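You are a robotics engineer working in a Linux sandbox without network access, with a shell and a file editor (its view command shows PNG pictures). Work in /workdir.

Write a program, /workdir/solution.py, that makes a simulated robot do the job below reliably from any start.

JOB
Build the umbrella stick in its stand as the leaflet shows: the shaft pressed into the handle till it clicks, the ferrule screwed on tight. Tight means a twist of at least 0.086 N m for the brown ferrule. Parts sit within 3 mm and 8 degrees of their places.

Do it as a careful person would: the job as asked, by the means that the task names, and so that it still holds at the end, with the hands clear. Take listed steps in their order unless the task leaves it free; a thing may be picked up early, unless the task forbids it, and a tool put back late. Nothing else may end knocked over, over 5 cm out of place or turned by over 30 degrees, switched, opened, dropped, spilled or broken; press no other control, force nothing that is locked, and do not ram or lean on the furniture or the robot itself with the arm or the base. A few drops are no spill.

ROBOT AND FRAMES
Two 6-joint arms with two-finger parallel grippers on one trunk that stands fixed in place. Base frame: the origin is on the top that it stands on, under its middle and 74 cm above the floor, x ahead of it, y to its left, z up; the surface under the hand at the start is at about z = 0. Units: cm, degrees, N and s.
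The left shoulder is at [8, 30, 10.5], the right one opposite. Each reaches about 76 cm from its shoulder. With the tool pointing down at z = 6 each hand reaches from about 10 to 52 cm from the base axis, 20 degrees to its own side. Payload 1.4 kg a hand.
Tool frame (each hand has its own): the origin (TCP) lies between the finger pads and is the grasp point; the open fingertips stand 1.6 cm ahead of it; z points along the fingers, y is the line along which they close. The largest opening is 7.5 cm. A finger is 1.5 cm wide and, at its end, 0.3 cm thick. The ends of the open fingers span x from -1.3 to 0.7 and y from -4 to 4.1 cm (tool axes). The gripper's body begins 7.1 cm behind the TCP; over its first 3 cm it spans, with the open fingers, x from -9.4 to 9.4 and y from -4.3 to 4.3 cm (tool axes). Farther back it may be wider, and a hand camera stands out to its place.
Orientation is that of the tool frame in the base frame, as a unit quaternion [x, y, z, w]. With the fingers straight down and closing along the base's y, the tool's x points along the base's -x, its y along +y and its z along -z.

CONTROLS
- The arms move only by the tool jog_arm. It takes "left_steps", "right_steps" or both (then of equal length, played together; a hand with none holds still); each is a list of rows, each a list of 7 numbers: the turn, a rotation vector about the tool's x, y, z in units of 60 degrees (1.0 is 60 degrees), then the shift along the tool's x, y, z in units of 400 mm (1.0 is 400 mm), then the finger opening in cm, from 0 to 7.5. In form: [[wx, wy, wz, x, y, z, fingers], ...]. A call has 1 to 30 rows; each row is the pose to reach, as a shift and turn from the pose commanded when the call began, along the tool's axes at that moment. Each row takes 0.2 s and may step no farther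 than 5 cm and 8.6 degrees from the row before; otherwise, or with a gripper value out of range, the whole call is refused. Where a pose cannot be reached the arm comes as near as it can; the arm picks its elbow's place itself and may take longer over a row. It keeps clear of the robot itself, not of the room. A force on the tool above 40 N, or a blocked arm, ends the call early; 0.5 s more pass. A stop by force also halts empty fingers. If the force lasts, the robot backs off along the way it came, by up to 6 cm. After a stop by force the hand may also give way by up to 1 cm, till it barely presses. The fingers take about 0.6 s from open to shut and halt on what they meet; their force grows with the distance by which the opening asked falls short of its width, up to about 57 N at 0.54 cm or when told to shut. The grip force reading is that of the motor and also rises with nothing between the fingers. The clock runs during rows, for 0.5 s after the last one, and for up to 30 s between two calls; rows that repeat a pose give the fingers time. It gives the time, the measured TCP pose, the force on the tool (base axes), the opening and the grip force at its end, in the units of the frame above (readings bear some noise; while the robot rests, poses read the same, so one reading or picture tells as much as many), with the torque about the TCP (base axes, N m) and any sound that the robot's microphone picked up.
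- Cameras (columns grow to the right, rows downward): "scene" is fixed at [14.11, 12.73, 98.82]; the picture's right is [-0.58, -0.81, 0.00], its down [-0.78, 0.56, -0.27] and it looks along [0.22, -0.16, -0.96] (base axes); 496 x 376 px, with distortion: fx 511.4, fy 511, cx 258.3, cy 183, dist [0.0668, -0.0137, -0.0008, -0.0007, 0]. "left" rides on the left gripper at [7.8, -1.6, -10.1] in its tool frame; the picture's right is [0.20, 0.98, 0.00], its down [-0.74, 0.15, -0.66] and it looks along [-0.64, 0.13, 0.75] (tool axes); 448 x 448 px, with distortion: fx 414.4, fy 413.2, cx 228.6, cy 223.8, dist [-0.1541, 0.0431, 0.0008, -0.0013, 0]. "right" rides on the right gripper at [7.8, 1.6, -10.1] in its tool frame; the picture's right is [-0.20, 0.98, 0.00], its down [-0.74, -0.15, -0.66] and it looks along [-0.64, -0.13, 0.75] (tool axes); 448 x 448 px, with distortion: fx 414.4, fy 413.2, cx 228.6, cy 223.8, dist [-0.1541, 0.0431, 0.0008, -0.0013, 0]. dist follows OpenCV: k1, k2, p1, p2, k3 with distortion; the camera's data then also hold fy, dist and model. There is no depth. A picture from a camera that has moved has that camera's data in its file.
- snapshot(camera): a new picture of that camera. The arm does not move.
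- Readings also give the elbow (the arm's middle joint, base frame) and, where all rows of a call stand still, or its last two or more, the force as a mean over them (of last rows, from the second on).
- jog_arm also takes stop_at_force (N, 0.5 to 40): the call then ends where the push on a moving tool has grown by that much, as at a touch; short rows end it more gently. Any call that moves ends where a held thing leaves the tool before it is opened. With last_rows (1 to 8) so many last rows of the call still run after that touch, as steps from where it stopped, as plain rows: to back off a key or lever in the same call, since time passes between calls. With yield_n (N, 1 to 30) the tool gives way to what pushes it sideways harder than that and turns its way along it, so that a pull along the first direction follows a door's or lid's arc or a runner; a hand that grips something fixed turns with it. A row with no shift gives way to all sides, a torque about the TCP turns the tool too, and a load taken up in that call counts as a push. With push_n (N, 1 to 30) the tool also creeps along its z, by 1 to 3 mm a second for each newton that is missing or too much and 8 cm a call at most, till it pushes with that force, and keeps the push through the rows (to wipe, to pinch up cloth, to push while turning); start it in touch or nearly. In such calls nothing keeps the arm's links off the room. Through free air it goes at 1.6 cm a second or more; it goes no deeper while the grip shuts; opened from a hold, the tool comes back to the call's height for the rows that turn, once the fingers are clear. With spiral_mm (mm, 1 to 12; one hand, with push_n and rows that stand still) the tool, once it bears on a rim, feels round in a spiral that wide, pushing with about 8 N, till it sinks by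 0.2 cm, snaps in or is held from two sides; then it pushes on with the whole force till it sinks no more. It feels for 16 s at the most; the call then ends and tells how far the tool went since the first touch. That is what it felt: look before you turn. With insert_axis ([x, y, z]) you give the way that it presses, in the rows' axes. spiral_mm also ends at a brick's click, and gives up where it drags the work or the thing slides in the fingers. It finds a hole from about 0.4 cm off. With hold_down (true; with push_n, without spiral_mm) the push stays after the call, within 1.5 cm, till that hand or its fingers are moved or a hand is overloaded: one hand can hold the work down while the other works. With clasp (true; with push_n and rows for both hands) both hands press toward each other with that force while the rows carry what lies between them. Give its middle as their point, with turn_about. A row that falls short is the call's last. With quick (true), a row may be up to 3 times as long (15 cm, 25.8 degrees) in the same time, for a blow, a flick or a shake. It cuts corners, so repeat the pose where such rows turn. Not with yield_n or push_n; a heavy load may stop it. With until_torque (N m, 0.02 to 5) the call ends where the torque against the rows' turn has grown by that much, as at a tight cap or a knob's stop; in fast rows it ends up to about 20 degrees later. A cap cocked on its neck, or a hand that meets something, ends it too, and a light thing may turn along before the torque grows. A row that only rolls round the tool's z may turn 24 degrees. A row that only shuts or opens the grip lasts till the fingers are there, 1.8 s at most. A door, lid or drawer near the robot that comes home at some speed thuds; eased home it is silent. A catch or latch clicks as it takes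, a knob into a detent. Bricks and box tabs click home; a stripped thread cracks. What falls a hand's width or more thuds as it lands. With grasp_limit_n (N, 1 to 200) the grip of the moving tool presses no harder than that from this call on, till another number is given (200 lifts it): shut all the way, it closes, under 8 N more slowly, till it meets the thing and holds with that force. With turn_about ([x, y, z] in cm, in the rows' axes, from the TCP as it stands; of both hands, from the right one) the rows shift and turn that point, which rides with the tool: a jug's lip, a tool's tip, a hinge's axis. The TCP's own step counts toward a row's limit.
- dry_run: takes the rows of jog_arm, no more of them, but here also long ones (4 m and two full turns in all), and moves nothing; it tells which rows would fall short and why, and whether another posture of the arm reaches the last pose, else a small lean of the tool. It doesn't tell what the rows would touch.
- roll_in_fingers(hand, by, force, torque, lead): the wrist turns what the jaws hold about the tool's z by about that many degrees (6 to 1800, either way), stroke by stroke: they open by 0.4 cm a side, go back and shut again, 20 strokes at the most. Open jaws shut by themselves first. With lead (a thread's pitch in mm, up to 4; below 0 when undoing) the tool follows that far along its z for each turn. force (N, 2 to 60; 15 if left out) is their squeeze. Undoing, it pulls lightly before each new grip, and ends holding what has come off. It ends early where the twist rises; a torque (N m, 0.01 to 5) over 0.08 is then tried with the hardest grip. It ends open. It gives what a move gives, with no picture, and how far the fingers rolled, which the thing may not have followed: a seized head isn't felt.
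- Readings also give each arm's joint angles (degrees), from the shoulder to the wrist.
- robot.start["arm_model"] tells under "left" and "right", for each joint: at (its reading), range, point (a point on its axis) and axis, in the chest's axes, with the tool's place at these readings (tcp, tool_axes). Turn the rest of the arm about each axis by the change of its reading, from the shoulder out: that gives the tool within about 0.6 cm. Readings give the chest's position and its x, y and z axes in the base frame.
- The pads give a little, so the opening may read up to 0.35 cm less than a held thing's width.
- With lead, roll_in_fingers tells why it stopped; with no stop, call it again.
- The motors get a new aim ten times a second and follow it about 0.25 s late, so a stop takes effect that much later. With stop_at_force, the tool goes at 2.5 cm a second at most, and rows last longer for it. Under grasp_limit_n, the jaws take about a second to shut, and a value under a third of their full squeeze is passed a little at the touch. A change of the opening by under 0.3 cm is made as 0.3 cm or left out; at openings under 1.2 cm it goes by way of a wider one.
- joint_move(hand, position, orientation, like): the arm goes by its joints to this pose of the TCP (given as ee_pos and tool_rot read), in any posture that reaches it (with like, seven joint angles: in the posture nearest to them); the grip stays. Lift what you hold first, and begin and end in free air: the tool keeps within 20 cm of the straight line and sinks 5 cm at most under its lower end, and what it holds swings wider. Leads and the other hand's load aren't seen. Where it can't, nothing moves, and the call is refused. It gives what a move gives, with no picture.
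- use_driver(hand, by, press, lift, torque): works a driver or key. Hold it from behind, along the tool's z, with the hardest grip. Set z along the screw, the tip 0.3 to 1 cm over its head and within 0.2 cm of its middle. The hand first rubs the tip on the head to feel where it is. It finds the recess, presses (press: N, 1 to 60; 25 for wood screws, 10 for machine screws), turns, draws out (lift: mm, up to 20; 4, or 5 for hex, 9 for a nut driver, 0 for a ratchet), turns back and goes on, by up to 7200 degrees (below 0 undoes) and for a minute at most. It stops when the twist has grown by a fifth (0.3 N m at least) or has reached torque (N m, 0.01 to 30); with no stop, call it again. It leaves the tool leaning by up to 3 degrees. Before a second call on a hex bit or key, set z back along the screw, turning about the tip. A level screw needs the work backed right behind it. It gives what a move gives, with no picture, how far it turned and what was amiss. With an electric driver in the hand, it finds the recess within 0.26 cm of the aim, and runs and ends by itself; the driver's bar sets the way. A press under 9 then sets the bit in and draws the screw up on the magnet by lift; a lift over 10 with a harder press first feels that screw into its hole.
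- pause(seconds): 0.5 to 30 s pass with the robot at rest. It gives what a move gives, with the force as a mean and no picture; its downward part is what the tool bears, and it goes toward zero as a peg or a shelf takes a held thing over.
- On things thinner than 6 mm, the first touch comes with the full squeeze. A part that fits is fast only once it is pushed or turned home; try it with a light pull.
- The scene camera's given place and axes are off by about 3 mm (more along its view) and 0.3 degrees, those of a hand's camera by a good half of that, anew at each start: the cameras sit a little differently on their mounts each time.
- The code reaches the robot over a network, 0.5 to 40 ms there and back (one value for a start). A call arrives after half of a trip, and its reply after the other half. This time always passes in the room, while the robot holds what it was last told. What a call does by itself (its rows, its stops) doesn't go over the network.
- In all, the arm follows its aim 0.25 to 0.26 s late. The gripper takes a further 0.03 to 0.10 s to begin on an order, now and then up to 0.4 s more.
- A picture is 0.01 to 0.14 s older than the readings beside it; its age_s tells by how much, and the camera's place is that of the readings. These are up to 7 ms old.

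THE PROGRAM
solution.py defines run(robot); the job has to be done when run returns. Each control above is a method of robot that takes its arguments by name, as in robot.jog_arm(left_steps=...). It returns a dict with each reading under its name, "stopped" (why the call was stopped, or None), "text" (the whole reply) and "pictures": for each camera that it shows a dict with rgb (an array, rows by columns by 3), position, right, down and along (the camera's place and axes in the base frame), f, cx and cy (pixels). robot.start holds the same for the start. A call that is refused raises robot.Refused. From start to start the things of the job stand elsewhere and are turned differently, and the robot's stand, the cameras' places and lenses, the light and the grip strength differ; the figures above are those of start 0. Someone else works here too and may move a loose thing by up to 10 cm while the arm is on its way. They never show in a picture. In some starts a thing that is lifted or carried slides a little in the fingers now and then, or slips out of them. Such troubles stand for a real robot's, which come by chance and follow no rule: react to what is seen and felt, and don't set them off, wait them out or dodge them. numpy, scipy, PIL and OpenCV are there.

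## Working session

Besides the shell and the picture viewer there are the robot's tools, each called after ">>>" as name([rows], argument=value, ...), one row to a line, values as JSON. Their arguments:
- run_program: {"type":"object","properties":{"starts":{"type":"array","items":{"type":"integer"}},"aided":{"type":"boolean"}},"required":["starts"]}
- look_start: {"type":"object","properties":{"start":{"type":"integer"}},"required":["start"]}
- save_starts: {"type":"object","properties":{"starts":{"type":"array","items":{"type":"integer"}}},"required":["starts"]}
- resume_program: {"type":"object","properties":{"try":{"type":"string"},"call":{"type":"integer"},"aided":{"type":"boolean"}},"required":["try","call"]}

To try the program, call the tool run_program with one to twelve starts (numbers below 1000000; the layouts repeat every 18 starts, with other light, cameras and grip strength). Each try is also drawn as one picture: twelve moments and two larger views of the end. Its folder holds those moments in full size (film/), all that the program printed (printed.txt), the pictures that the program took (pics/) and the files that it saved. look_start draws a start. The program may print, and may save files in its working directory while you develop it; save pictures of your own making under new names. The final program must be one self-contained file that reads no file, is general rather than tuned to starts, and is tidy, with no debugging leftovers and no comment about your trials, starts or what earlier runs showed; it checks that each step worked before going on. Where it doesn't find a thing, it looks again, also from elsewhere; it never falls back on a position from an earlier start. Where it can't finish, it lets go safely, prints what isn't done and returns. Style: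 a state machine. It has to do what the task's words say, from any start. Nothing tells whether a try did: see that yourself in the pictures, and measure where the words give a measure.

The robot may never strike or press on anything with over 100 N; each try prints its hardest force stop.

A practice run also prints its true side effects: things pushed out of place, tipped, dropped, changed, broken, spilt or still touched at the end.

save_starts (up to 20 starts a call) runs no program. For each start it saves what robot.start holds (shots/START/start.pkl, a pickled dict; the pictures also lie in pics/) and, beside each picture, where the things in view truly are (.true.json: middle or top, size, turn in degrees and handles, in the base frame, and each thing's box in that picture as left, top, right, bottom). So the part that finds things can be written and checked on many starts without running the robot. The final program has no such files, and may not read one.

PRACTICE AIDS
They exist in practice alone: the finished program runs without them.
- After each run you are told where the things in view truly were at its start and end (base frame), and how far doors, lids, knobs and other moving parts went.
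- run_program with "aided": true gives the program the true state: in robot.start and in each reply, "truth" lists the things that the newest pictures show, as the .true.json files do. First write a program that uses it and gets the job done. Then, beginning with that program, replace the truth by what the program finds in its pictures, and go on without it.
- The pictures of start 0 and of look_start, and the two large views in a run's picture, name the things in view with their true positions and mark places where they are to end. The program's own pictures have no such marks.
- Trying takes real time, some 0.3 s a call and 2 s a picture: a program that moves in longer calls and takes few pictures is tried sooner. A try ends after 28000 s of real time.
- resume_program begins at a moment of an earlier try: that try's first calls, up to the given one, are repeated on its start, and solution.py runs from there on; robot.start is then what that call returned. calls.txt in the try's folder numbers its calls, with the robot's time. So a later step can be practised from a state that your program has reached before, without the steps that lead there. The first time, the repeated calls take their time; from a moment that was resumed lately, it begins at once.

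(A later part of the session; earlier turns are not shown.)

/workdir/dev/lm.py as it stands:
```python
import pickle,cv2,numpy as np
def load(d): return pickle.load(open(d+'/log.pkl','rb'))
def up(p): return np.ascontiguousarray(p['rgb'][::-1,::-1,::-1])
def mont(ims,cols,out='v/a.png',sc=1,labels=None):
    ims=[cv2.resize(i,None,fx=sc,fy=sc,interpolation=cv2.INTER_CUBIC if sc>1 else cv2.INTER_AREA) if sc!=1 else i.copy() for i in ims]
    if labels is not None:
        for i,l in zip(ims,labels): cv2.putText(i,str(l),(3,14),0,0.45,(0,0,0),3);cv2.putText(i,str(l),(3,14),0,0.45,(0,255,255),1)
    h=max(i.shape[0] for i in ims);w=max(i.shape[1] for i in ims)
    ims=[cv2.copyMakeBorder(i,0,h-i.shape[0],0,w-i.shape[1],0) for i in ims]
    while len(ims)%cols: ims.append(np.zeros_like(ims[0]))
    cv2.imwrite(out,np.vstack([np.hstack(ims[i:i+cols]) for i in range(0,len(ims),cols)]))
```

```bash
cd /workdir; cat src/h_plan.py src/y_debug.py; cat dev/build.py
```

```text
# ------------------------------------------------------------------------------ planning grasps

TIP = np.array([0.15, 0.0, 1.6])        # the middle of the fingers' end edge, in the tool frame
SOCKET_RIM, HANDLE_TOP, SHAFT_STEP, SHAFT_TIP = 3.25, 6.4, 17.3, 21.33      # heights in the stand

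# In the leaflet's order: height of the fingertips on the part, its width there, the squeeze (N), the height of its seat.
Part = collections.namedtuple("Part", "grip width squeeze seat")
PARTS = {"handle": Part(3.6, 3.0, 25, 0.8), "shaft": Part(4.8, 0.77, 200, 3.83), "cup": Part(0.8, 3.8, 8, 6.42),
         "spring": Part(1.8, 1.2, 8, 6.7), "runner": Part(3.2, 2.26, 9, 9.3), "sleeve": Part(1.35, 1.36, 10, 13.7),
         "notch": Part(0.65, 2.36, 12, 17.32), "washer": Part(-0.25, 2.8, 7, 18.62), "rosette": Part(-0.25, 3.72, 7, 18.92),
         "cap": Part(-0.25, 3.2, 8, 19.22), "ferrule": Part(1.2, 1.6, 12, 20.03)}
REVERSIBLE = ("spring", "sleeve", "washer", "rosette")
Grasp = collections.namedtuple("Grasp", "arm hold opening rise")


def hold_on(name, azimuth, lean, depth=0.0, flat=False):
    """A tool pose in a part's own frame. A disc that lies flat is taken with the fingertips' lower corners."""
    rotation = leaning(azimuth, lean)
    beyond, height = 0.7 if name == "shaft" else 0.25, PARTS[name].grip
    if flat:
        beyond, height = 0.55 * np.cos(rad(lean)) - 0.12, 0.55 * np.sin(rad(lean)) + 0.1
    return pose(spin(2, azimuth) @ (beyond, 0, height) - rotation @ (TIP - depth * UP), rotation)


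def lean_of(tool):
    """The fingers' lean from straight down, below zero when the camera's side is up."""
    return deg(np.arctan2(-tool[2, 0], -tool[2, 2]))


def azimuth_of(tool):
    return heading(np.cross(tool[:3, 1], UP))


def squared_up(thing):
    """Turns a part's frame within its symmetry, so that its y axis is as level as can be and it points upward."""
    place = thing.place
    if thing.name in REVERSIBLE and place[2, 2] < -0.3:
        place = place @ pose(2 * thing.shape.middle, spin(0, 180))
    yaw = heading(place[2, :2]) if place[2, 2] < 0.995 else 0.0
    return place @ pose(rotation=spin(2, 90 * round(yaw / 90) if thing.name == "handle" else yaw))


class Planner:
    """Chooses how to take a part so that it can be brought to its place."""

    def __init__(self, rig, bench):
        self.rig, self.bench = rig, bench

    def reaches(self, arm, tools, opening, skip=()):
        """The arm's gaps at some tool poses with the other arm parked, or None if one is out of reach."""
        motors = [arm.chain.motors(tool, 2.5) for tool in tools]
        if any(q is None for q in motors):
            return None
        partner = self.bench.parked(self.rig.other(arm))
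        gaps = [self.rig.gaps(arm, q, skip, opening, False, partner) for q in motors]
        return np.min(gaps, (1, 2))

    def stance(self, arm, name, hold):
        """The part's upright pose over the stand, at height zero, in which an arm brings it to its seat best."""
        stand, seat = self.bench.things["stand"].place, PARTS[name].seat
        heights = (seat, seat + 6.0) if name in ("handle", "shaft") else (max(seat, 10.0), SHAFT_TIP + 2.2)
        radial = heading(stand[:3, 3] - arm.chain.base) - azimuth_of(hold)
        yaws = radial + np.array([0, 12, -12, 25, -25, 40, -40])
        if name == "handle":
            yaws = sorted(heading(stand[:3, 0]) + np.arange(4) * 90, key=lambda yaw: abs(wrap(yaw - radial)))[:2]
        for yaw in yaws:
            place = pose(stand[:3, 3], spin(2, yaw))
            gaps = self.reaches(arm, [moved(place, UP * z) @ hold for z in heights], PARTS[name].width + 1, ("stick", "stand", name))
            if gaps is not None and gaps.min() > 0.6:
                return place
        return None

    def holds(self, thing, direct):
        """Ways to take a part, each with a cost: direct ones suit its way onto the stick, the others only lift it."""
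        name, place = thing.name, squared_up(thing)
        lying, flat = bool(place[2, 2] < 0.5), self.bench.lies_flat(thing)
        frames = [place] + [place @ pose(2 * thing.shape.middle, spin(0, 180))] * (lying and name in REVERSIBLE)
        azimuths = range(0, 360, 90 if name == "handle" or lying else 12)
        if lying:
            leans = {60: 0, 56: 0.3, 64: 0.6} if direct else {56: 0, 90: 1, -90: 1, 75: 1.3, -75: 1.3, 105: 1.3, -105: 1.3}
        elif direct:
            leans = {57: 0, 60: 0.5, 54: 0.5} if name == "shaft" else {38: flat, 32: 0.6, 44: 0.6 + flat}
        else:
            leans = {15: 0, 0: 0.5, 30: 0.3, -15: 1}
        depths = (0.3, 0, -0.2) if lying else (0,) if flat else (0, -0.25)
        for frame, azimuth, lean, depth in itertools.product(frames, azimuths, leans, depths):
            hold = hold_on(name, azimuth, lean, depth, flat)
            tool = frame @ hold
            if -36 < lean_of(tool) < 62 and abs(tool[2, 1]) < 0.3:
                yield leans[lean] + 4 * abs(tool[2, 1]) - 3 * depth, frame, hold

    def grasp(self, thing, direct=True):
        """The best grasp of a part, or None. Sets the part's frame to suit."""
        name, options = thing.name, []
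        self.bench.mind_clutter(middle_of(thing))
        for (cost, frame, hold), arm in itertools.product(self.holds(thing, direct), self.rig.arms):
            q = arm.chain.motors(frame @ hold, 4.0)
            if q is not None:
                options.append((cost + (q[5] / 70) ** 2 + 8 / arm.chain.room(q), arm, frame, hold))
        skip = [name] + ["holder"] * (name == "shaft") + ["stick"] * self.bench.is_mounted(thing)
        best, fits = None, {}
        for cost, arm, frame, hold in sorted(options, key=lambda option: option[0]):
            if best is not None and cost > best[0]:
                break
            tool = frame @ hold
            rise = -5.5 * tool[:3, 2] + UP if name == "shaft" and frame[2, 2] > 0.5 else 4.5 * UP - 2 * tool[:3, 2]
            for spare in (1.7, 1.0):
                opening = PARTS[name].width + spare
                gaps = self.reaches(arm, [moved(tool, rise * s) for s in (0, 0.18, 0.55, 1)] + [moved(tool, 5.0 * UP)], opening, skip)
                if gaps is None or gaps.min() < 0.1:
                    continue
                key = arm.hand, round(lean_of(hold))
                if direct and key not in fits:
                    fits[key] = self.stance(arm, name, hold) is not None
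                total = cost + 5 * max(0, 1.0 - gaps[1:].min()) + 6 * max(0, 0.25 - gaps[0]) + 1.7 - spare
                if fits.get(key, True) and (best is None or total < best[0]):
                    best = total, frame, Grasp(arm, hold, opening, rise)
        if best is None:
            return None
        thing.place = best[1]
        return best[2]

    def will_be_free(self, thing):
        """Whether a hand will get at a part when the stick stands."""
        self.rig.obstacles["later"] = [prism(self.bench.things["stand"].place, radius=2.0, top=SHAFT_TIP)]
        try:
            return self.grasp(thing.at(thing.place)) is not None
        finally:
            del self.rig.obstacles["later"]

    def free_spots(self):
        """Places on the bare table with room all round, the roomiest first."""
        grid = np.mgrid[14:49:2, -24:33:2, 0:1].reshape(3, -1).T.astype(float)
        grid = grid[self.bench.open_table(grid, 5.0)]
        others = [p for key, group in self.rig.obstacles.items() if key != "clutter" for p in group]
        others += [prism(pose(cell), radius=1.3, top=3) for cell in self.bench.clutter]
        room = np.minimum(prism_distance(grid, others).min(1), norm(grid - self.bench.things["stand"].place[:3, 3], axis=1) - 7)
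        spots = []
        for k in np.argsort(0.05 * norm(grid - (30, 0, 0), axis=1) - np.minimum(room, 6)):
            if room[k] > 2.5 and all(norm(grid[k] - spot) > 3 for spot in spots):
                spots.append(grid[k])
        return spots[:12]

    def resting_place(self, arm):
        """Where to put the held part down, upright if it can be done, so that it can be taken for mounting."""
        held, spots, fallback = arm.load, self.free_spots(), None
        upright = lean_of(inverse(held.place))
        for lean, spot in itertools.product((upright, upright - 90 * np.sign(upright)), spots):
            self.bench.mind_clutter(spot)
            for swerve in (0, 45, -45, 90, -90, 135, -135, 180) if -37 < lean < 62 else ():
                rotation = leaning(heading(spot - arm.chain.base) + swerve, lean) @ held.place[:3, :3]
                rise = -((held.shape.points - held.shape.middle) @ rotation[2]).min()
                place = pose(spot + rise * UP - rotation @ held.shape.middle, rotation)
                gaps = self.reaches(arm, [moved(place, UP * z) @ inverse(held.place) for z in (0, 6)], PARTS[held.name].width + 1.4)
                if gaps is not None and gaps.min() > 0.1:
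                    fallback = place if fallback is None else fallback
                    if self.will_be_free(Thing(held.name, place)):
                        return place
        if fallback is None:
            raise Trouble("there is no room to put it down")
        return fallback


# DBG-BEGIN
np.set_printoptions(precision=2, suppress=True, linewidth=170)
LOG = open("log.txt", "w")
VIEWS, NUDGES, FITS, STATES, AIMS = [], [], [], [], {}
STD = ("t:", "left_", "right_", "chest", "left joints", "right joints")
def _log(self, *a):
    print(f"[{getattr(self, 'calls', 0)} {getattr(self, 'clock', 0):.0f}s]", *a, file=LOG, flush=True)
def _note(self, reply):
    self.calls = getattr(self, "calls", 0) + 1
    self.clock = reply.get("t", 0)
    self.truth = reply.get("truth", getattr(self, "truth", None))
    STATES.append((self.calls, {a.hand: (a.q.copy(), np.array(reply[a.hand + "_force"]), np.array(reply[a.hand + "_torque"]), a.opening, reply[a.hand + "_grip_force"]) for a in self.arms}))
    extra = [l for l in reply["text"].splitlines() if not l.startswith(STD)]
    if extra and extra != ["taken"] or reply["stopped"]:
        self.log("REPLY", reply["stopped"], extra)
def _keep(self, view, picture):
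    self.calls = getattr(self, "calls", 0) + 1
    view.index = len(VIEWS)
    VIEWS.append(dict(pic={k: v for k, v in picture.items() if k != "rgb"}, jpg=cv2.imencode(".png", view.rgb)[1], tint=view.tint, truth=getattr(self, "truth", None), hand=view.arm.hand if view.arm else None,
        pose=view.pose.copy(), tag=getattr(self, "tag", ""), call=self.calls,
        arms={a.hand: dict(q=a.q.copy(), slack=a.slack.copy(), opening=a.opening, offset=a.chain.offset.copy(), mount=a.mount, tool=a.tool,
                           load=a.load.name if a.load else None, in_hand=a.load.place.copy() if a.load else None) for a in self.arms}))
def _dump(robot, extra=None):
    pickle.dump((robot.start, VIEWS, dict(extra or {}, nudges=NUDGES, fits=FITS, states=STATES, aims=AIMS)), open("views.pkl", "wb"))
def _record(label, views, things):
    FITS.append((label, [(v.index, v.pose.copy(), {h: t.copy() for h, t in v.tools.items()}) for v in views],
                 [(t.name, t.place.copy(), t.holder.hand if t.holder else None) for t in things], [None if t.shape is SHAPES[t.name] else t.shape.lofts for t in things]))
    return len(FITS) - 1
Rig.log, Rig.note, Rig.keep = _log, _note, _keep
import sys, types, base64, zlib
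def _module():
    m = types.ModuleType(__name__); m.__dict__.update(globals()); sys.modules[__name__] = m
def _checkpoint(job, state):
    _module()
    rig, bench = job.rig, job.bench
    saved = rig.robot, bench.views, bench.scenes
    rig.robot, bench.views, bench.scenes = None, [], []
    Shape.__reduce__ = lambda s: (Shape, tuple(s.lofts))
    open(f"ck_{rig.calls:04d}_{state.name}_{job.name}.pkl", "wb").write(pickle.dumps((job, state.name)))
    rig.robot, bench.views, bench.scenes = saved
def _resume(robot, blob):
    _module()
    job, state = pickle.loads(zlib.decompress(base64.b64decode(blob)))
    job.rig.robot = robot
    if AT:
        job.rig.calls = AT[0] - 1
        job.rig.take(robot.start if "left_ee_pos" in robot.start else robot.pause(seconds=0.5))
        for a in job.rig.arms: a.aim = np.array(AT[1].get(a.hand, a.aim))
        for n, p, h in AT[2]:
            if h: job.arm.load.place = np.array(p)
            else: job.target = job.built().at(np.array(p))
    return job, State[state]
def _truth(rig, name):
    full = dict(handle='square blue handle',cup='yellow tip cup',spring='buffer spring',runner='slim runner',sleeve='white stop sleeve',notch='top notch',washer='green felt washer',rosette='red rosette',cap='silver top cap',shaft='short shaft',ferrule='brown ferrule').get(name)
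    return "".join("<%.1f %.1f %.1f t%d y%d>" % (*t["centre"], t["tilt"], t["yaw"]) for t in getattr(rig, "truth", None) or [] if t["name"] == full)
RESUME = AT = None
STOP_AFTER = None
# DBG-END
"""build.py [final] [resume RUN PATTERN] [stop STATE NAME] [extra FILE]"""
import sys,glob,re,base64,zlib
a=sys.argv[1:];fs=sorted(glob.glob('/workdir/src/[a-x]_*.py'));s=''.join(open(f).read() for f in fs)
if 'final' in a:
    s=re.sub(r'[ ]*# DBG-BEGIN.*?# DBG-END\n','',s,flags=re.S);s=''.join(l for l in s.splitlines(True) if '#DBG' not in l)
else:
    s+=open('/workdir/src/y_debug.py').read()
    if 'resume' in a:
        i=a.index('resume');d=glob.glob(f'/workdir/runs/{a[i+1]}*')[0];f=sorted(glob.glob(f'{d}/ck_*{a[i+2]}*.pkl'))[0]
        s+='RESUME = %r\n'%base64.b64encode(zlib.compress(open(f,'rb').read())).decode();print(d.split('/')[-1],f.split('/')[-1])
    if 'at' in a:
        import pickle;call=int(a[a.index('at')+1]);X=pickle.load(open(d+'/views.pkl','rb'))[2];A={}
        for k in sorted(X['aims']):
            if k<=call: A[X['aims'][k][0]]=X['aims'][k][1].tolist()
        F=[f for f in X['fits'] if pickle.load(open(d+'/views.pkl','rb'))[1][f[1][-1][0]]['call']<=call][-1]
        s+='AT = %r\n'%((call,A,[(n,p.tolist(),h) for n,p,h in F[2]]),)
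    if 'stop' in a: i=a.index('stop');s+='STOP_AFTER = (%r, %r)\n'%(a[i+1],a[i+2])
    if 'extra' in a: s+=open(a[a.index('extra')+1]).read()
compile(s,'solution.py','exec');open('/workdir/solution.py','w').write(s)
```

```bash
cd /workdir; cat src/e_fit.py src/f_find.py
```

```text
# ------------------------------------------------------------------- fitting shapes to pictures

class Thing:
    """Something with a known shape; its place is in the base frame, or in the tool frame of its holder."""

    def __init__(self, name, place, holder=None, shape=None):
        self.name, self.shape = name, shape or SHAPES[name]
        self.place, self.holder = place, holder

    def at(self, place):
        return Thing(self.name, place, self.holder, self.shape)

    def frame(self, view):
        return view.tools[self.holder.hand] if self.holder else np.eye(4)

    def seen_at(self, view):
        return self.frame(view) @ self.place


@functools.lru_cache(6)
def gradients(view):
    """A picture's slopes to the right and downward, and how large they are from grain alone."""
    smooth = cv2.GaussianBlur((view.rgb / np.float32(128)) ** 1.4, (0, 0), 0.7)
    gain = 2.5 / (cv2.GaussianBlur(smooth.mean(2), (0, 0), 6)[..., None] + 0.04) ** 0.6
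    dx, dy = cv2.Scharr(smooth, -1, 1, 0) * gain, cv2.Scharr(smooth, -1, 0, 1) * gain
    return dx, dy, max(float(np.percentile(norm(dx[::2, ::2], axis=2), 45)), 0.6)


def ribbing(view, thing):
    """How much each pixel of a hand picture looks like the turns of a coil about a thing's axis, from 0 to 1."""
    foot, top = view.project(carry(thing.seen_at(view), [0 * UP, UP]))
    size, length = (view.width, view.height), int(np.clip(0.4 * norm(top - foot), 4, 20)) // 2 * 2 + 1
    level = cv2.getRotationMatrix2D(tuple(foot), heading(top - foot), 1.0)
    grey = np.log(cv2.GaussianBlur(view.rgb.astype(np.float32).mean(2), (0, 0), 0.7) + 30)
    slope = cv2.Sobel(cv2.warpAffine(grey, level, size, borderMode=cv2.BORDER_REPLICATE), -1, 1, 0) / 8
    rises, falls = (cv2.dilate(np.maximum(way * slope, 0), np.ones((1, length))) for way in (1, -1))
    ribs = cv2.erode(np.minimum(rises, falls), np.ones((1, length - 2))) ** 2
    ribs /= ribs + max(0.012 ** 2, 9 * np.percentile(slope ** 2, 60))
    return cv2.warpAffine(ribs, level, size, flags=cv2.WARP_INVERSE_MAP | cv2.INTER_LINEAR)


def in_sight(view, points, screens=()):
    """Which points lie in the picture and behind no hand and no other thing."""
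    quads = [carry(view.tools[hand], finger_quads(round(opening, 1), 0.1 if view.arm and view.arm.hand == hand else 0.18))
             for hand, opening in view.openings.items()]
    quads += [carry(thing.seen_at(view), thing.shape.quads) for thing in screens]
    return view.inside(view.project(points)) & ~blocked(view.eye, points, np.concatenate(quads))


def contour(view, thing, screens=(), spacing=2.5):
    """The edges that a thing should show: points, pixels, outward normals, and which are rims."""
    place = thing.seen_at(view)
    eye = carry(inverse(place), view.eye)
    points, tangents, outward, rim = thing.shape.outline(eye, spacing * norm(eye - thing.shape.middle) / view.focal[0])
    points, tangents, outward = carry(place, points), tangents @ place[:3, :3].T, outward @ place[:3, :3].T
    pixels = view.project(points)
    normals = unit(view.project(points + 0.01 * tangents) - pixels)[:, ::-1] * [1, -1]
    normals *= np.where(np.sum(normals * (view.project(points + 0.01 * outward) - pixels), 1) < 0, -1, 1)[:, None]
    seen = in_sight(view, points, screens)
    return points[seen], pixels[seen], normals[seen], rim[seen]


def edge_peaks(view, thing, pixels, normals, reach):
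    """Offsets and strengths (n, k) of the edges that the picture has along each normal of a thing."""
    offsets = np.arange(-reach, reach + 0.1, 0.5)
    along = normals[:, None, None, ::-1] * [1, -1] * np.array([-1.3, 0, 1.3])[:, None]
    spots = pixels[:, None, None] + normals[:, None, None] * offsets[:, None, None] + along
    *slopes, grain = gradients(view)
    if thing.name == "spring" and thing.holder:
        ribs = cv2.GaussianBlur(ribbing(view, thing), (0, 0), 1.0)
        slopes, grain = [cv2.Scharr(ribs, -1, *way)[..., None] for way in ((1, 0), (0, 1))], 1.0
    dx, dy = (sample(slope, spots).mean(2) for slope in slopes)
    across = norm(dx * normals[:, None, :1] + dy * normals[:, None, 1:], axis=2)
    lengthwise = norm(dy * normals[:, None, :1] - dx * normals[:, None, 1:], axis=2)
    before, here, after = across[:, :-2], across[:, 1:-1], across[:, 2:]
    finer = 0.25 * (after - before) / np.maximum(2 * here - before - after, 1e-6)
    clean = np.maximum(here - 0.8 * lengthwise[:, 1:-1] - grain, 0)
    return offsets[1:-1] + np.clip(finer, -0.3, 0.3), (here > before) * (here >= after) * clean / (clean + 4 * grain)


def fit(views, doubts, screens=(), spreads=(3.0, 2.0, 1.4, 1.0, 0.8), keep=True):
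    """Moves things and cameras until the things' edges lie on those in the pictures.

    `doubts` gives, for each thing and view, how far it may shift along and turn about each axis.
    Returns for each thing and view the share of its edges that were found, and their number.
    """
    things = [item for item in doubts if isinstance(item, Thing)]
    items = things + list(views)
    doubt = np.concatenate([np.broadcast_to(doubts.get(item, 1e-4), 6) for item in items])
    total, support = np.zeros(len(doubt)), {}
    before = [(view.pose, dict(view.tools)) for view in views]
    for spread in spreads:
        rows, offsets, strengths = [], [], []
        for (j, view), (i, thing) in itertools.product(enumerate(views, len(things)), enumerate(things)):
            others = [other for other in (*things, *screens) if other is not thing]
            points, pixels, normals, rim = contour(view, thing, others)
            support[thing, view] = 0.0, len(points)
            if len(points) < 6:
                continue
            offset, strength = edge_peaks(view, thing, pixels, normals, 2 * spread + 1.5)
            pull = np.stack([np.sum((view.project(points + 0.01 * e) - pixels) * normals, 1) / 0.01 for e in np.eye(3)], 1)
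            row, axes = np.zeros((len(points), len(doubt))), thing.frame(view)[:3, :3]
            arms = points - carry(thing.seen_at(view), thing.shape.middle)
            row[:, 6 * i:6 * i + 6] = np.c_[pull @ axes, rad(np.cross(arms, pull)) @ axes]
            if thing.holder is None or thing.holder is not view.arm:
                row[:, 6 * j:6 * j + 6] = -np.c_[pull, rad(np.cross(points - view.eye, pull))]
            rows.append(row), offsets.append(offset), strengths.append(strength)
            support[thing, view] = np.mean(np.max(strength * (abs(offset) < 1.3), 1)[rim]) if rim.any() else 0.0, len(points)
        if not rows:
            break
        rows, offsets, strengths = map(np.concatenate, (rows, offsets, strengths))
        step = np.zeros(len(doubt))
        for _ in range(5):
            weights = strengths ** 2 * np.exp(-0.5 * ((offsets - (rows @ step)[:, None]) / spread) ** 2)
            sums = weights.sum(1) + 1e-9
            weighted = rows * (sums / (sums + 0.15))[:, None]
            step = np.linalg.solve(weighted.T @ rows + np.diag(doubt ** -2.0),
                                   weighted.T @ ((weights * offsets).sum(1) / sums) - total / doubt ** 2)
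        total += step
        for item, change in zip(items, step.reshape(-1, 6)):
            if isinstance(item, Thing):
                item.place = moved(item.place, change[:3], turn(change[3:]), carry(item.place, item.shape.middle))
            else:
                item.correct(change)
    if not keep:
        for view, old in zip(views, before):
            view.pose, view.tools = old
    return support


# -------------------------------------------------------------------------------- finding things

# A shade is (log red/green, log green/blue, log brightness); a colour is a list of ranges of shades.
TABLE = np.array([0.29, 0.33, 4.62])
GREY = [((-0.08, -0.06, 4.3), (0.15, 0.19, 6.0))]
BLACK = [((-0.1, -0.1, 2.0), (0.18, 0.19, 4.5)), ((0.1, 0.05, 2.0), (0.35, 0.34, 3.7))]
PINE = [((0.1, 0.36, 4.5), (0.25, 0.62, 6.0))]
COLOURS = {"stand": [((-0.08, -0.06, 4.5), (0.12, 0.14, 6.0))], "board": PINE, "holder": PINE,
           "handle": [((-0.8, -0.8, 3.0), (-0.15, -0.18, 5.4))], "shaft": [((-0.1, -0.1, 2.0), (0.4, 0.6, 6.0))],
           "cup": [((0.12, 0.75, 3.3), (0.42, 2.5, 5.4))], "spring": GREY, "runner": BLACK, "sleeve": GREY, "notch": BLACK,
           "washer": [((-0.8, 0.15, 3.2), (-0.12, 0.7, 5.2))], "rosette": [((0.7, -0.1, 3.3), (1.6, 0.4, 5.3))],
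           "table": [((0.22, 0.2, 3.6), (0.42, 0.44, 4.85))], "cap": GREY, "ferrule": [((0.45, 0.38, 3.0), (0.75, 0.85, 4.7))]}
SURE = 0.6
VIEW_DOUBT = np.repeat([0.06, 0.1], 3)
WORK_AREA = np.array([[4.0, -38.0], [60.0, 42.0]])


@functools.lru_cache(6)
def shades(view):
    logs = np.log(cv2.GaussianBlur(view.rgb.astype(np.float32), (0, 0), 1.0 if view.arm else 0.4) + 8)
    return np.dstack([logs[..., 0] - logs[..., 1], logs[..., 1] - logs[..., 2], logs.mean(2)])


def table_tint(views):
    """A camera's colour cast, from the wood of the table."""
    grid = np.mgrid[8:48, -22:25, 0:1].reshape(3, -1).T
    wood = np.vstack([sample(shades(view), view.project(grid[in_sight(view, grid)])) for view in views])
    wood = wood[wood[:, 0] > np.percentile(wood[:, 0], 40)]
    return np.clip(np.median(wood, 0) - TABLE, [-0.12, -0.12, -0.3], [0.12, 0.12, 0.3])


@functools.lru_cache(8)
def layers(view, name):
    """A picture's shades, and as a fourth layer how well each pixel has a thing's colour, from 0 to 1."""
    image = shades(view) - view.tint.astype(np.float32)
    beyond = [np.sum((np.maximum(np.maximum(low - image, image - high), 0) / np.float32([0.06, 0.07, 0.25])) ** 2, 2)
              for low, high in np.float32(COLOURS[name])]
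    return np.dstack([image, 1 / (1 + np.min(beyond, 0)) ** 2])


def looks(view, thing):
    """The layers by which a thing is known; a spring in the fingers goes by its ribs."""
    if thing.name == "spring" and thing.holder:
        return ribbing(view, thing)[..., None] * np.float32([0.25, 0, 0, 1])
    return layers(view, thing.name)


def score_chart(view, thing, span, step, screens):
    """How well a thing's outline and colour fit a picture at each shift, or None if too little is in sight."""
    place = thing.seen_at(view)
    eye = carry(inverse(place), view.eye)
    size = thing.shape.radius * view.focal[0] / norm(eye - thing.shape.middle)
    points, pixels, normals, rim = contour(view, thing, screens, np.clip(size / 7, 1.0, 8.0))
    skin = carry(place, thing.shape.skin(eye, 30))
    skin = view.project(skin[in_sight(view, skin, screens)])
    if rim.sum() < 8 or len(skin) < 4:
        return None
    gap = 2.2 if view.arm else 1.3
    beside = carry(inverse(place) @ view.pose, 300 * view.rays(pixels + gap * normals))
    outer = np.flatnonzero(rim & ~blocked(eye, beside, thing.shape.quads))
    outer = outer[::len(outer) // 120 + 1]
    if len(outer) < 8:
        return None
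    image, line = looks(view, thing), np.arange(-span, span + 1) * step
    shifts = np.stack(np.meshgrid(line, line), -1)[:, :, None]
    inner, out = (sample(image, shifts + (pixels + way * gap * normals)[outer]) for way in (-1, 1))
    contrast = np.sum(((inner - out)[..., :3] / np.float32((0.1, 0.12, 0.3))) ** 2, -1)
    edges = contrast / (contrast + 1) * (0.25 + 0.75 * inner[..., 3])
    if thing.name != "shaft":
        edges *= 1 - 0.4 * out[..., 3]
    filling = np.sqrt(sample(image, shifts + skin)[..., 3].mean(-1))
    sides = np.maximum(normals[outer] @ circle(1, 0, 6)[:, :2].T - 0.3, 0)
    all_round = np.exp(np.log((edges @ sides + 0.4) / (sides.sum(0) + 1)).mean(-1))
    return (np.sqrt(edges.mean(-1) * all_round) * filling * (1 - np.exp(-len(outer) / 8))).astype(np.float32)


def locate(views, thing, reach, screens=()):
    """Shifts a thing, by up to `reach` along each axis, to where the pictures show it best.

    Returns its score there, from 0 to 1, and the views that had it in sight.
    """
    counts = [0 if r == 0 else int(np.clip(r / 0.06, 3, 14 if min(reach) else 24)) for r in reach]
    grid = np.stack(np.meshgrid(*[np.linspace(-1, 1, 2 * n + 1) for n in counts]), -1).reshape(-1, 3)
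    scores, used = np.zeros(len(grid)), []
    for view in views:
        middle = carry(thing.seen_at(view), thing.shape.middle)
        if (middle - view.eye) @ view.pose[:3, 2] < 5:
            continue
        shifts = view.project(middle + grid * reach @ thing.frame(view)[:3, :3].T) - view.project(middle)
        step = np.clip(abs(shifts).max() / 14, 0.6, 2.2)
        span = int(abs(shifts).max() / step) + 1
        chart = score_chart(view, thing, span, step, screens)
        if chart is not None:
            scores += sample(chart, shifts / step + span)
            used.append(view)
    if not used:
        return 0.0, used
    best = np.argmax(scores * (1 - 0.06 * np.sum((grid * np.sign(reach)) ** 2, 1)))
    thing.place = moved(thing.place, grid[best] * reach)
    return scores[best] / len(used), used


def is_tall(name):
    return SHAPES[name].height > 1.5 * SHAPES[name].radius


def tilt_of(thing):
    return angle_between(thing.place[:3, 2], UP)


def middle_of(thing):
    return carry(thing.place, thing.shape.middle)


def postures(name, upright=False):
    """Turns in which a thing may be met, each with how likely it is."""
    yaws = {"stand": range(0, 180, 10), "board": range(0, 180, 8),
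            "handle": range(0, 90, 22)}.get(name, [0])
    turns = [(spin(2, yaw), 1.0) for yaw in yaws]
    if not upright:
        tall = is_tall(name)
        turns += [(spin(2, yaw) @ spin(1, 90 if tall else 45), 0.9) for yaw in range(0, 360, 20 if tall else 45)]
    return turns


def resting(name, view, pixel, rotation, support):
    """A thing with its middle at a pixel and its lowest point on whatever supports it there."""
    shape, level = SHAPES[name], 0.6
    rise = -((shape.points - shape.middle) @ rotation[2]).min()
    for _ in range(2):
        level = support(name, view.on_level([pixel], level + rise)[0])
    return Thing(name, pose(view.on_level([pixel], level + rise)[0] - rotation @ shape.middle, rotation))


def shadowed(view, points, balls):
    """Which points a camera cannot see for some balls."""
    centres, radii = balls
    sights, lengths = unit(points - view.eye), norm(points - view.eye, axis=-1)
    along = sights @ (centres - view.eye).T
    return np.any((norm(centres - view.eye, axis=1) ** 2 - along ** 2 < radii ** 2) & (along < lengths[..., None]), -1)


def blobs(view, name, allowed, count):
    """Pixels in the middle of patches that have a thing's colour and size, the clearest first."""
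    shape, ((x0, y0), (x1, y1)) = SHAPES[name], WORK_AREA
    grid = np.mgrid[x0:x1:0.2, y0:y1:0.2, 0:1].transpose(1, 2, 3, 0)[:, :, 0] + UP * (0.5 + shape.height / 2)
    pixels = view.project(grid)
    chart, size = sample(layers(view, name), pixels)[..., 3] * view.inside(pixels), 3 * shape.radius
    core = cv2.GaussianBlur(chart, (0, 0), size)
    around = [np.roll(core, step, (0, 1)) for step in np.round(circle(3.2 * size, 0, 8)[:, :2]).astype(int)]
    strength = core - (np.sort(around, 0)[-2] if size < 8 else 0)
    peaks = np.argwhere((strength == cv2.dilate(strength, np.ones((int(size) * 4 + 1,) * 2))) & (strength > 0.01))
    peaks = peaks[allowed(grid[tuple(peaks.T)]) & view.inside(pixels[tuple(peaks.T)])] if len(peaks) else peaks
    return [pixels[i, j] for i, j in sorted(peaks, key=lambda peak: -strength[tuple(peak)])[:count]]


def hunt(view, name, allowed, support, upright=False, count=8):
    """The places in a picture that look most like a thing, best first, with their scores."""
    found, reach = [], 0.5 + 0.25 * SHAPES[name].radius
    for pixel in blobs(view, name, allowed, count):
        options = [(resting(name, view, pixel, rotation, support), weight) for rotation, weight in postures(name, upright)]
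        options = [(weight * locate([view], thing, (reach, reach, 0))[0], thing) for thing, weight in options]
        found.append(max(options, key=lambda option: option[0]))
    return sorted(found, key=lambda option: -option[0])


def roughness(view, thing):
    """How much fine pattern a picture shows on the wall of a tube."""
    place, shape = thing.seen_at(view), thing.shape
    eye = carry(inverse(place), view.eye)
    wall = np.vstack([circle(shape.radius, z) for z in np.linspace(0.2, 0.7, 8) * shape.height])
    wall = wall[unit(wall[:, :2]) @ unit(eye[:2]) > 0.6]
    grey = np.log(view.rgb.astype(np.float32).mean(2) + 30)
    detail = cv2.GaussianBlur(grey, (0, 0), 0.7) - cv2.GaussianBlur(grey, (0, 0), 1.6)
    return np.median(abs(sample(detail, view.project(carry(place, wall)))))


def examine(views, name, point, support, screens=()):
    """The pose in which a part that rests near a point best explains some pictures, and its score."""
    shape, options, results = SHAPES[name], [], []
    for rotation, weight in postures(name):
        if weight < 1 and max(option[0] for option in options) > SURE + 0.1:
            break
        rise = -((shape.points - shape.middle) @ rotation[2]).min()
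        thing = Thing(name, pose([*point[:2], support(name, point) + rise + 0.1] - rotation @ shape.middle, rotation))
        options.append((weight * locate(views, thing, (1.4, 1.4, 0.35), screens)[0], weight, thing))
    cameras = {view: VIEW_DOUBT for view in views}
    for _, weight, thing in sorted(options, key=lambda option: -option[0])[:4]:
        tilt = 1e-3 if weight == 1 and is_tall(name) else 12
        found = fit(views, {thing: [0.3, 0.3, 0.15, tilt, tilt, 12], **cameras}, screens, keep=False)
        if tilt > 1 and tilt_of(thing) < (20 if is_tall(name) else 6):
            thing.place = moved(thing.place, rotation=swing(thing.place[:3, 2], UP), about=middle_of(thing))
        scores = [locate([view], thing.at(thing.place), (0.08, 0.08, 0.08), screens) for view in views]
        score = np.mean([score for score, used in scores if used] or 0)
        results.append((np.sqrt(weight) * score * (0.3 + np.mean([share for share, _ in found.values()])), score, thing))
    _, score, thing = max(results, key=lambda result: result[0])
    if name in ("spring", "sleeve"):
        ribbed = np.clip(np.mean([roughness(view, thing) for view in views]) / 0.012 - 0.9, 0, 1)
        score *= 0.4 + 0.6 * (ribbed if name == "spring" else 1 - ribbed)
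    return score, thing
```

```bash
cd /workdir; cat dev/env.py dev/fits.py dev/ed.py; python3 dev/build.py; ls runs | tail -5
```

```text
import pickle,json,sys,os,glob,time
import numpy as np,cv2
sys.path.insert(0,'/workdir/dev')
from lm import mont
def source(names=None):
    fs=sorted(glob.glob('/workdir/src/*.py'))
    return [f for f in fs if 'y_debug' not in f and 'z_' not in f]
G=globals()
for f in source(): exec(compile(open(f).read(),f,'exec'),G)
Rig.log=lambda self,*a:print(*a)
Rig.note=lambda *a:None
Rig.keep=lambda *a:None
np.set_printoptions(precision=2,suppress=True,linewidth=170)
class FakeArm:
    def __init__(s,h): s.hand=h
ARMS={h:FakeArm(h) for h in('left','right')}
NAMES=dict(handle='square blue handle',cup='yellow tip cup',spring='buffer spring',runner='slim runner',sleeve='white stop sleeve',notch='top notch',washer='green felt washer',rosette='red rosette',cap='silver top cap',shaft='short shaft',ferrule='brown ferrule')
def true_thing(T,n):
    t=T[NAMES[n]];return Thing(n,pose([*t['centre'][:2],t['foot_top_z'][0]],spin(2,t['yaw'])))
def overlay(v,things,size=420,centre=None,half=None,screens=(),gam=.7,dots=True):
    C=[contour(v,t,[o for o in (*things,*screens) if o is not t],3.5) for t in things]
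    px=v.project(carry(things[0].seen_at(v),things[0].shape.points))
    c=(px.min(0)+px.max(0))/2 if centre is None else v.project(centre);h=half or max(np.ptp(px,axis=0).max()*.62,14);k=size/(2*h)*(-1 if v.hand else 1)
    M=np.array([[k,0,size/2-k*c[0]],[0,k,size/2-k*c[1]]]);im=cv2.warpAffine(np.ascontiguousarray(v.rgb[...,::-1]),M,(size,size),flags=cv2.INTER_CUBIC);im=(255*(im/255.)**gam).astype(np.uint8)
    if dots:
      for P,p,n,rim in C:
        for a,r in zip(p*k+M[:,2],rim): cv2.circle(im,tuple((a*16).astype(int)),16,(0,255,0) if r else (255,0,255),-1,cv2.LINE_AA,4)
    return im
def load_run(d):
    d=glob.glob(f'/workdir/runs/{d}*')[0] if not d.startswith('/') else d
    start,V,extra=pickle.load(open(d+'/views.pkl','rb'));out=[]
    for i,r in enumerate(V):
        v=View(dict(r['pic'],rgb=cv2.imdecode(r['jpg'],1)));v.given=v.pose.copy();v.pose=r['pose'].copy();v.tag=r['tag'];v.hand=r['hand'];v.arms=r['arms'];v.index=i;v.call=r['call'];v.rec=r
        v.tools={h:a['tool'].copy() for h,a in r['arms'].items()};v.openings={h:a['opening'] for h,a in r['arms'].items()};v.arm=ARMS.get(v.hand)
        if v.hand: v.opening=r['arms'][v.hand]['opening'];v.motors=r['arms'][v.hand]['q'];v.slack=r['arms'][v.hand]['slack']
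        out.append(v)
    return start,out,extra
def show(v): return np.ascontiguousarray(v.rgb[::-1,::-1,::-1] if v.hand else v.rgb[...,::-1])
def section(v,c,half=2.2,z0=-.5,z1=6,ppc=70,grid=True):
    """picture resampled on the vertical plane through c facing the camera"""
    c=np.array(c,float);d=unit(np.r_[(c-v.eye)[:2],0]);r=np.cross(d,UP)
    U,Z=np.meshgrid(np.arange(-half,half,1/ppc),np.arange(z1,z0,-1/ppc))
    P=np.r_[c[:2],0]+U[...,None]*r+Z[...,None]*UP;px=v.project(P).astype(np.float32)
    im=cv2.remap(v.rgb[...,::-1].copy(),px[...,0],px[...,1],cv2.INTER_LANCZOS4)
    im=(255*(im/255.)**.65).astype(np.uint8)
    if grid:
        for z in np.arange(np.ceil(z0*2)/2,z1,.5):
            y=int((z1-z)*ppc)
            for u in np.arange(np.ceil(-half*2)/2,half,.5): cv2.circle(im,(int((u+half)*ppc),y),1,(255,255,0),-1)
            if z%1==0: cv2.putText(im,'%d'%z,(0,y+4),0,.4,(255,255,0),1)
    return im
def recal(start,V,**kw):
    arms=[Arm(h,start) for h in('left','right')];A={a.hand:a for a in arms};C=[v for v in V if v.tag=='cal']
    for v in V:
        if v.hand:
            v.arm=A[v.hand]
            if v.arm.mount is None: v.arm.mount=v.arms[v.hand]['mount']
    return arms,C
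def repose(arms,V):
    for v in V:
        v.tools={a.hand:a.chain.frames(a.chain.links(v.arms[a.hand]['q'])+v.arms[a.hand]['slack'])[0] for a in arms}
        if v.hand: v.pose=v.tools[v.hand]@v.arm.mount
def procr(A,B):
    a,b=A.mean(0),B.mean(0);R=Rotation.align_vectors(B-b,A-a)[0].as_matrix();return pose(b-R@a,R)
def load_shot(n):
    s=pickle.load(open(f'/workdir/shots/{n}/start.pkl','rb'));T={t['name']:t for t in json.load(open(f'/workdir/shots/{n}/pics/000_scene.true.json'))['things']}
    v=View(s['pictures']['scene']);v.hand=None;arms=[Arm(h,s) for h in('left','right')];v.tools={a.hand:a.tool for a in arms};v.openings={a.hand:7.5 for a in arms}
    return s,v,T
SHOTS=sorted(int(d) for d in os.listdir('/workdir/shots'))
def prepared(d):
    s,V,T=load_run(d);T=T.get('T',T);arms,C=recal(s,V);fn=f'/tmp/{d}.pairs'
    if not os.path.exists(fn): pickle.dump(match_views(C),open(fn,'wb'))
    spots=adjust_arms(arms,C,pickle.load(open(fn,'rb')))
    for h in (None,'left','right'):
        t=table_tint([v for v in V if v.hand==h][:9])
        for v in V:
            if v.hand==h: v.tint=t*[1,1,h is None]
    ok=lambda p:(p[:,0]<50)&(abs(p[:,1])<32)
    fx=[hunt(V[0],'stand',ok,True,0,3)[0][1]]+[t for _,t in hunt(V[0],'board',ok,True,0,3)[:2]]
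    for t in fx: fit(V[:1],{t:[1,1,1e-3,1e-3,1e-3,5]})
    ch=level_arms(arms,C,fx);repose(arms,V)
    return s,V,T,arms,fx,ch,carry(ch,spots)
def trued(d):
    """run with views aligned to truth by the parts"""
    s,V,T=load_run(d);T=T.get('T',T);arms,C=recal(s,V);fn=f'/tmp/{d}.pairs'
    if not os.path.exists(fn): pickle.dump(match_views(C),open(fn,'wb'))
    adjust_arms(arms,C,pickle.load(open(fn,'rb')));repose(arms,V)
    for h in (None,'left','right'):
        t=table_tint([v for v in V if v.hand==h][:9])
        for v in V:
            if v.hand==h: v.tint=t*[1,1,h is None]
    P=[];Q=[]
    for n in('handle','cup','washer','rosette','cap','sleeve','ferrule'):
        t=true_thing(T,n);p0=t.place[:3,3].copy();U=[v for v in V if v.hand and norm(v.eye-p0)<38]
        sc,U=locate(U,t,(1.3,1.3,1.3))
        if len(U)>2 and sc>.4: fit(U,{t:[1,1,1,.01,.01,5]});P.append(t.place[:3,3]);Q.append(p0)
    M=procr(np.array(P),np.array(Q))
    for a in arms: a.chain.base,a.chain.footing=carry(M,a.chain.base),M[:3,:3]
    repose(arms,V);return s,V,T,arms,M
def top(v,c,z,half,ppc,yaw=0,stepg=1):
    X,Y=np.meshgrid(np.arange(half,-half,-1/ppc),np.arange(half,-half,-1/ppc),indexing='ij');P=np.stack([X,Y,0*X+z],-1)@spin(2,yaw).T+[c[0],c[1],0];px=v.project(P).astype(np.float32)
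    im=cv2.remap(v.rgb[...,::-1].copy(),px[...,0],px[...,1],cv2.INTER_CUBIC)
    for x in np.arange(-int(half),half,stepg):
        for y in np.arange(-int(half),half,stepg): cv2.circle(im,(int((half-y)*ppc),int((half-x)*ppc)),2 if x==y==0 else 1,(0,0,255),-1)
    return im
def load_survey(d):
    s,V,X=load_run(d)
    for i,(p,t,tint) in X.get('poses',{}).items(): V[i].pose,V[i].tools,V[i].tint=p,t,tint
    class R: start=s
    rig=Rig(R);b=Bench(rig);rig.wall=X.get('wall')
    for k,(n,p) in X.get('things',{}).items(): b.note(k,Thing(n,p))
    b.views=[v for v in V if v.hand];b.scenes=[v for v in V if not v.hand]
    for v in b.scenes:
        for a in rig.arms: a.q=v.arms[a.hand]['q']
        v.balls=[b.covering(a) for a in rig.arms]
    return b,V,X

def resurvey(d):
    """offline: calibration and finding on the stored pictures"""
    s,V,X=load_run(d)
    class R: start=s
    rig=Rig(R);b=Bench(rig);A={a.hand:a for a in rig.arms};b.scenes=[v for v in V if not v.hand and v.tag=='']
    for v in b.scenes:
        v.pose=v.given
        for a in rig.arms: a.q=v.arms[a.hand]['q']
        v.balls=[b.covering(a) for a in rig.arms]
    H=[v for v in V if v.hand and v.tag in('cal','look')]
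    for v in H: v.arm=A[v.hand]
    b.find_fixtures();b.views=[v for v in H if v.tag=='cal'];b.park=lambda *a:None;b.vantage=lambda *a,**k:(0,None);b.look=lambda *a,**k:False
    G['calibration_tour']=lambda *a:[];b.calibrate();later=[v for v in H if v.tag!='cal'];repose(rig.arms,later)
    for v in later: v.tint=rig.tints[v.hand]
    b.views+=later;return b,V,X
def report(b,T):
    N=[n for n in NAMES if n in b.things and NAMES[n] in T];P=np.array([T[NAMES[n]]['centre'] for n in N]);Q=np.array([middle_of(b.things[n]) for n in N]);g=norm(P-Q,axis=1)<3.5
    M=procr(Q[g],P[g]);print('RESULT frame',turn_of(M[:3,:3]),*['%s %s %d/%d'%(n[:4],(10*(carry(M,q)-p)).round().astype(int),angle_between(b.things[n].place[:3,2],UP),T[NAMES[n]]['tilt']) for n,p,q in zip(N,P,Q)],'MISSING',[n for n in NAMES if n not in b.things])
class _U(pickle.Unpickler):
    def find_class(s,m,n): return G[n] if n in G and m.split('.')[0] not in('numpy','collections','builtins','copyreg') else super().find_class(m,n)
def load_job(d,pat='PICK_handle'):
    """job at a checkpoint, with the survey's pictures posed as the run had them"""
    s,V,X=load_run(d);f=sorted(glob.glob(glob.glob(f'/workdir/runs/{d}*')[0]+f'/ck_*{pat}*'))[0];job=_U(open(f,'rb')).load()[0];rig,b=job.rig,job.bench;A={a.hand:a for a in rig.arms}
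    W=[v for v in V if v.call<=rig.calls]
    for v in W:
        v.arm=A.get(v.hand);v.tint=rig.tints[v.hand or 'scene']
    repose(rig.arms,W);b.views=[v for v in W if v.hand];b.scenes=[v for v in W if not v.hand];q=[a.q for a in rig.arms]
    for v in b.scenes:
        v.pose=rig.scene_error@v.given
        for a in rig.arms: a.q=v.arms[a.hand]['q']
        v.balls=[b.covering(a) for a in rig.arms]
    for a,x in zip(rig.arms,q): a.q=x
    for t in b.things.values(): t.shape=SHAPES[t.name]
    return job,s,V,X
"""fits.py RUN i j k ... [-n] : overlays of recorded fits"""
exec(open('/workdir/dev/env.py').read())
def fit_views(V,X,i):
    label,vs,ts,*sh=X['fits'][i];out=[];sh=sh[0] if sh else [None]*9
    for k,p,tools in vs:
        v=V[k];v.pose=p.copy();v.tools={h:t.copy() for h,t in tools.items()};v.tint=v.rec['tint'];out.append(v)
    return label,out,[Thing(n,p.copy(),ARMS.get(h),l and Shape(*l)) for (n,p,h),l in zip(ts,sh)]
if __name__=='__main__':
    a=sys.argv[1:];dots='-n' not in a;full='-f' in a
    half=float(a[a.index('-h')+1]) if '-h' in a else None
    if half: i=a.index('-h');a=a[:i]+a[i+2:]
    a=[x for x in a if x[0]!='-'];s,V,X=load_run(a[0]);ims=[];L=[]
    for i in map(int,a[1:]):
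        label,vs,ts=fit_views(V,X,i)
        for v in vs:
            c=v.eye+20*v.pose[:3,2] if full else (ts[0].seen_at(v)[:3,3] if half else None)
            ims.append(overlay(v,ts,420,c,224 if full else half,dots=dots));L.append(f'{i} {label} {v.hand} v{v.index}')
    mont(ims,4,labels=L)
def sub(f,a,b,n=1):
    f='/workdir/src/'+f if '/' not in f else f;s=open(f).read();assert a in s,(f,a);open(f,'w').write(s.replace(a,b,n))
def cut(f,a,b,new=''):
    f='/workdir/src/'+f;s=open(f).read();i=s.index(a);j=s.index(b,i+1) if b else len(s);open(f,'w').write(s[:i]+new+s[j:]);return s[i:j]
014_start2
014_start3
014_start6
014_start9
015_start6
```

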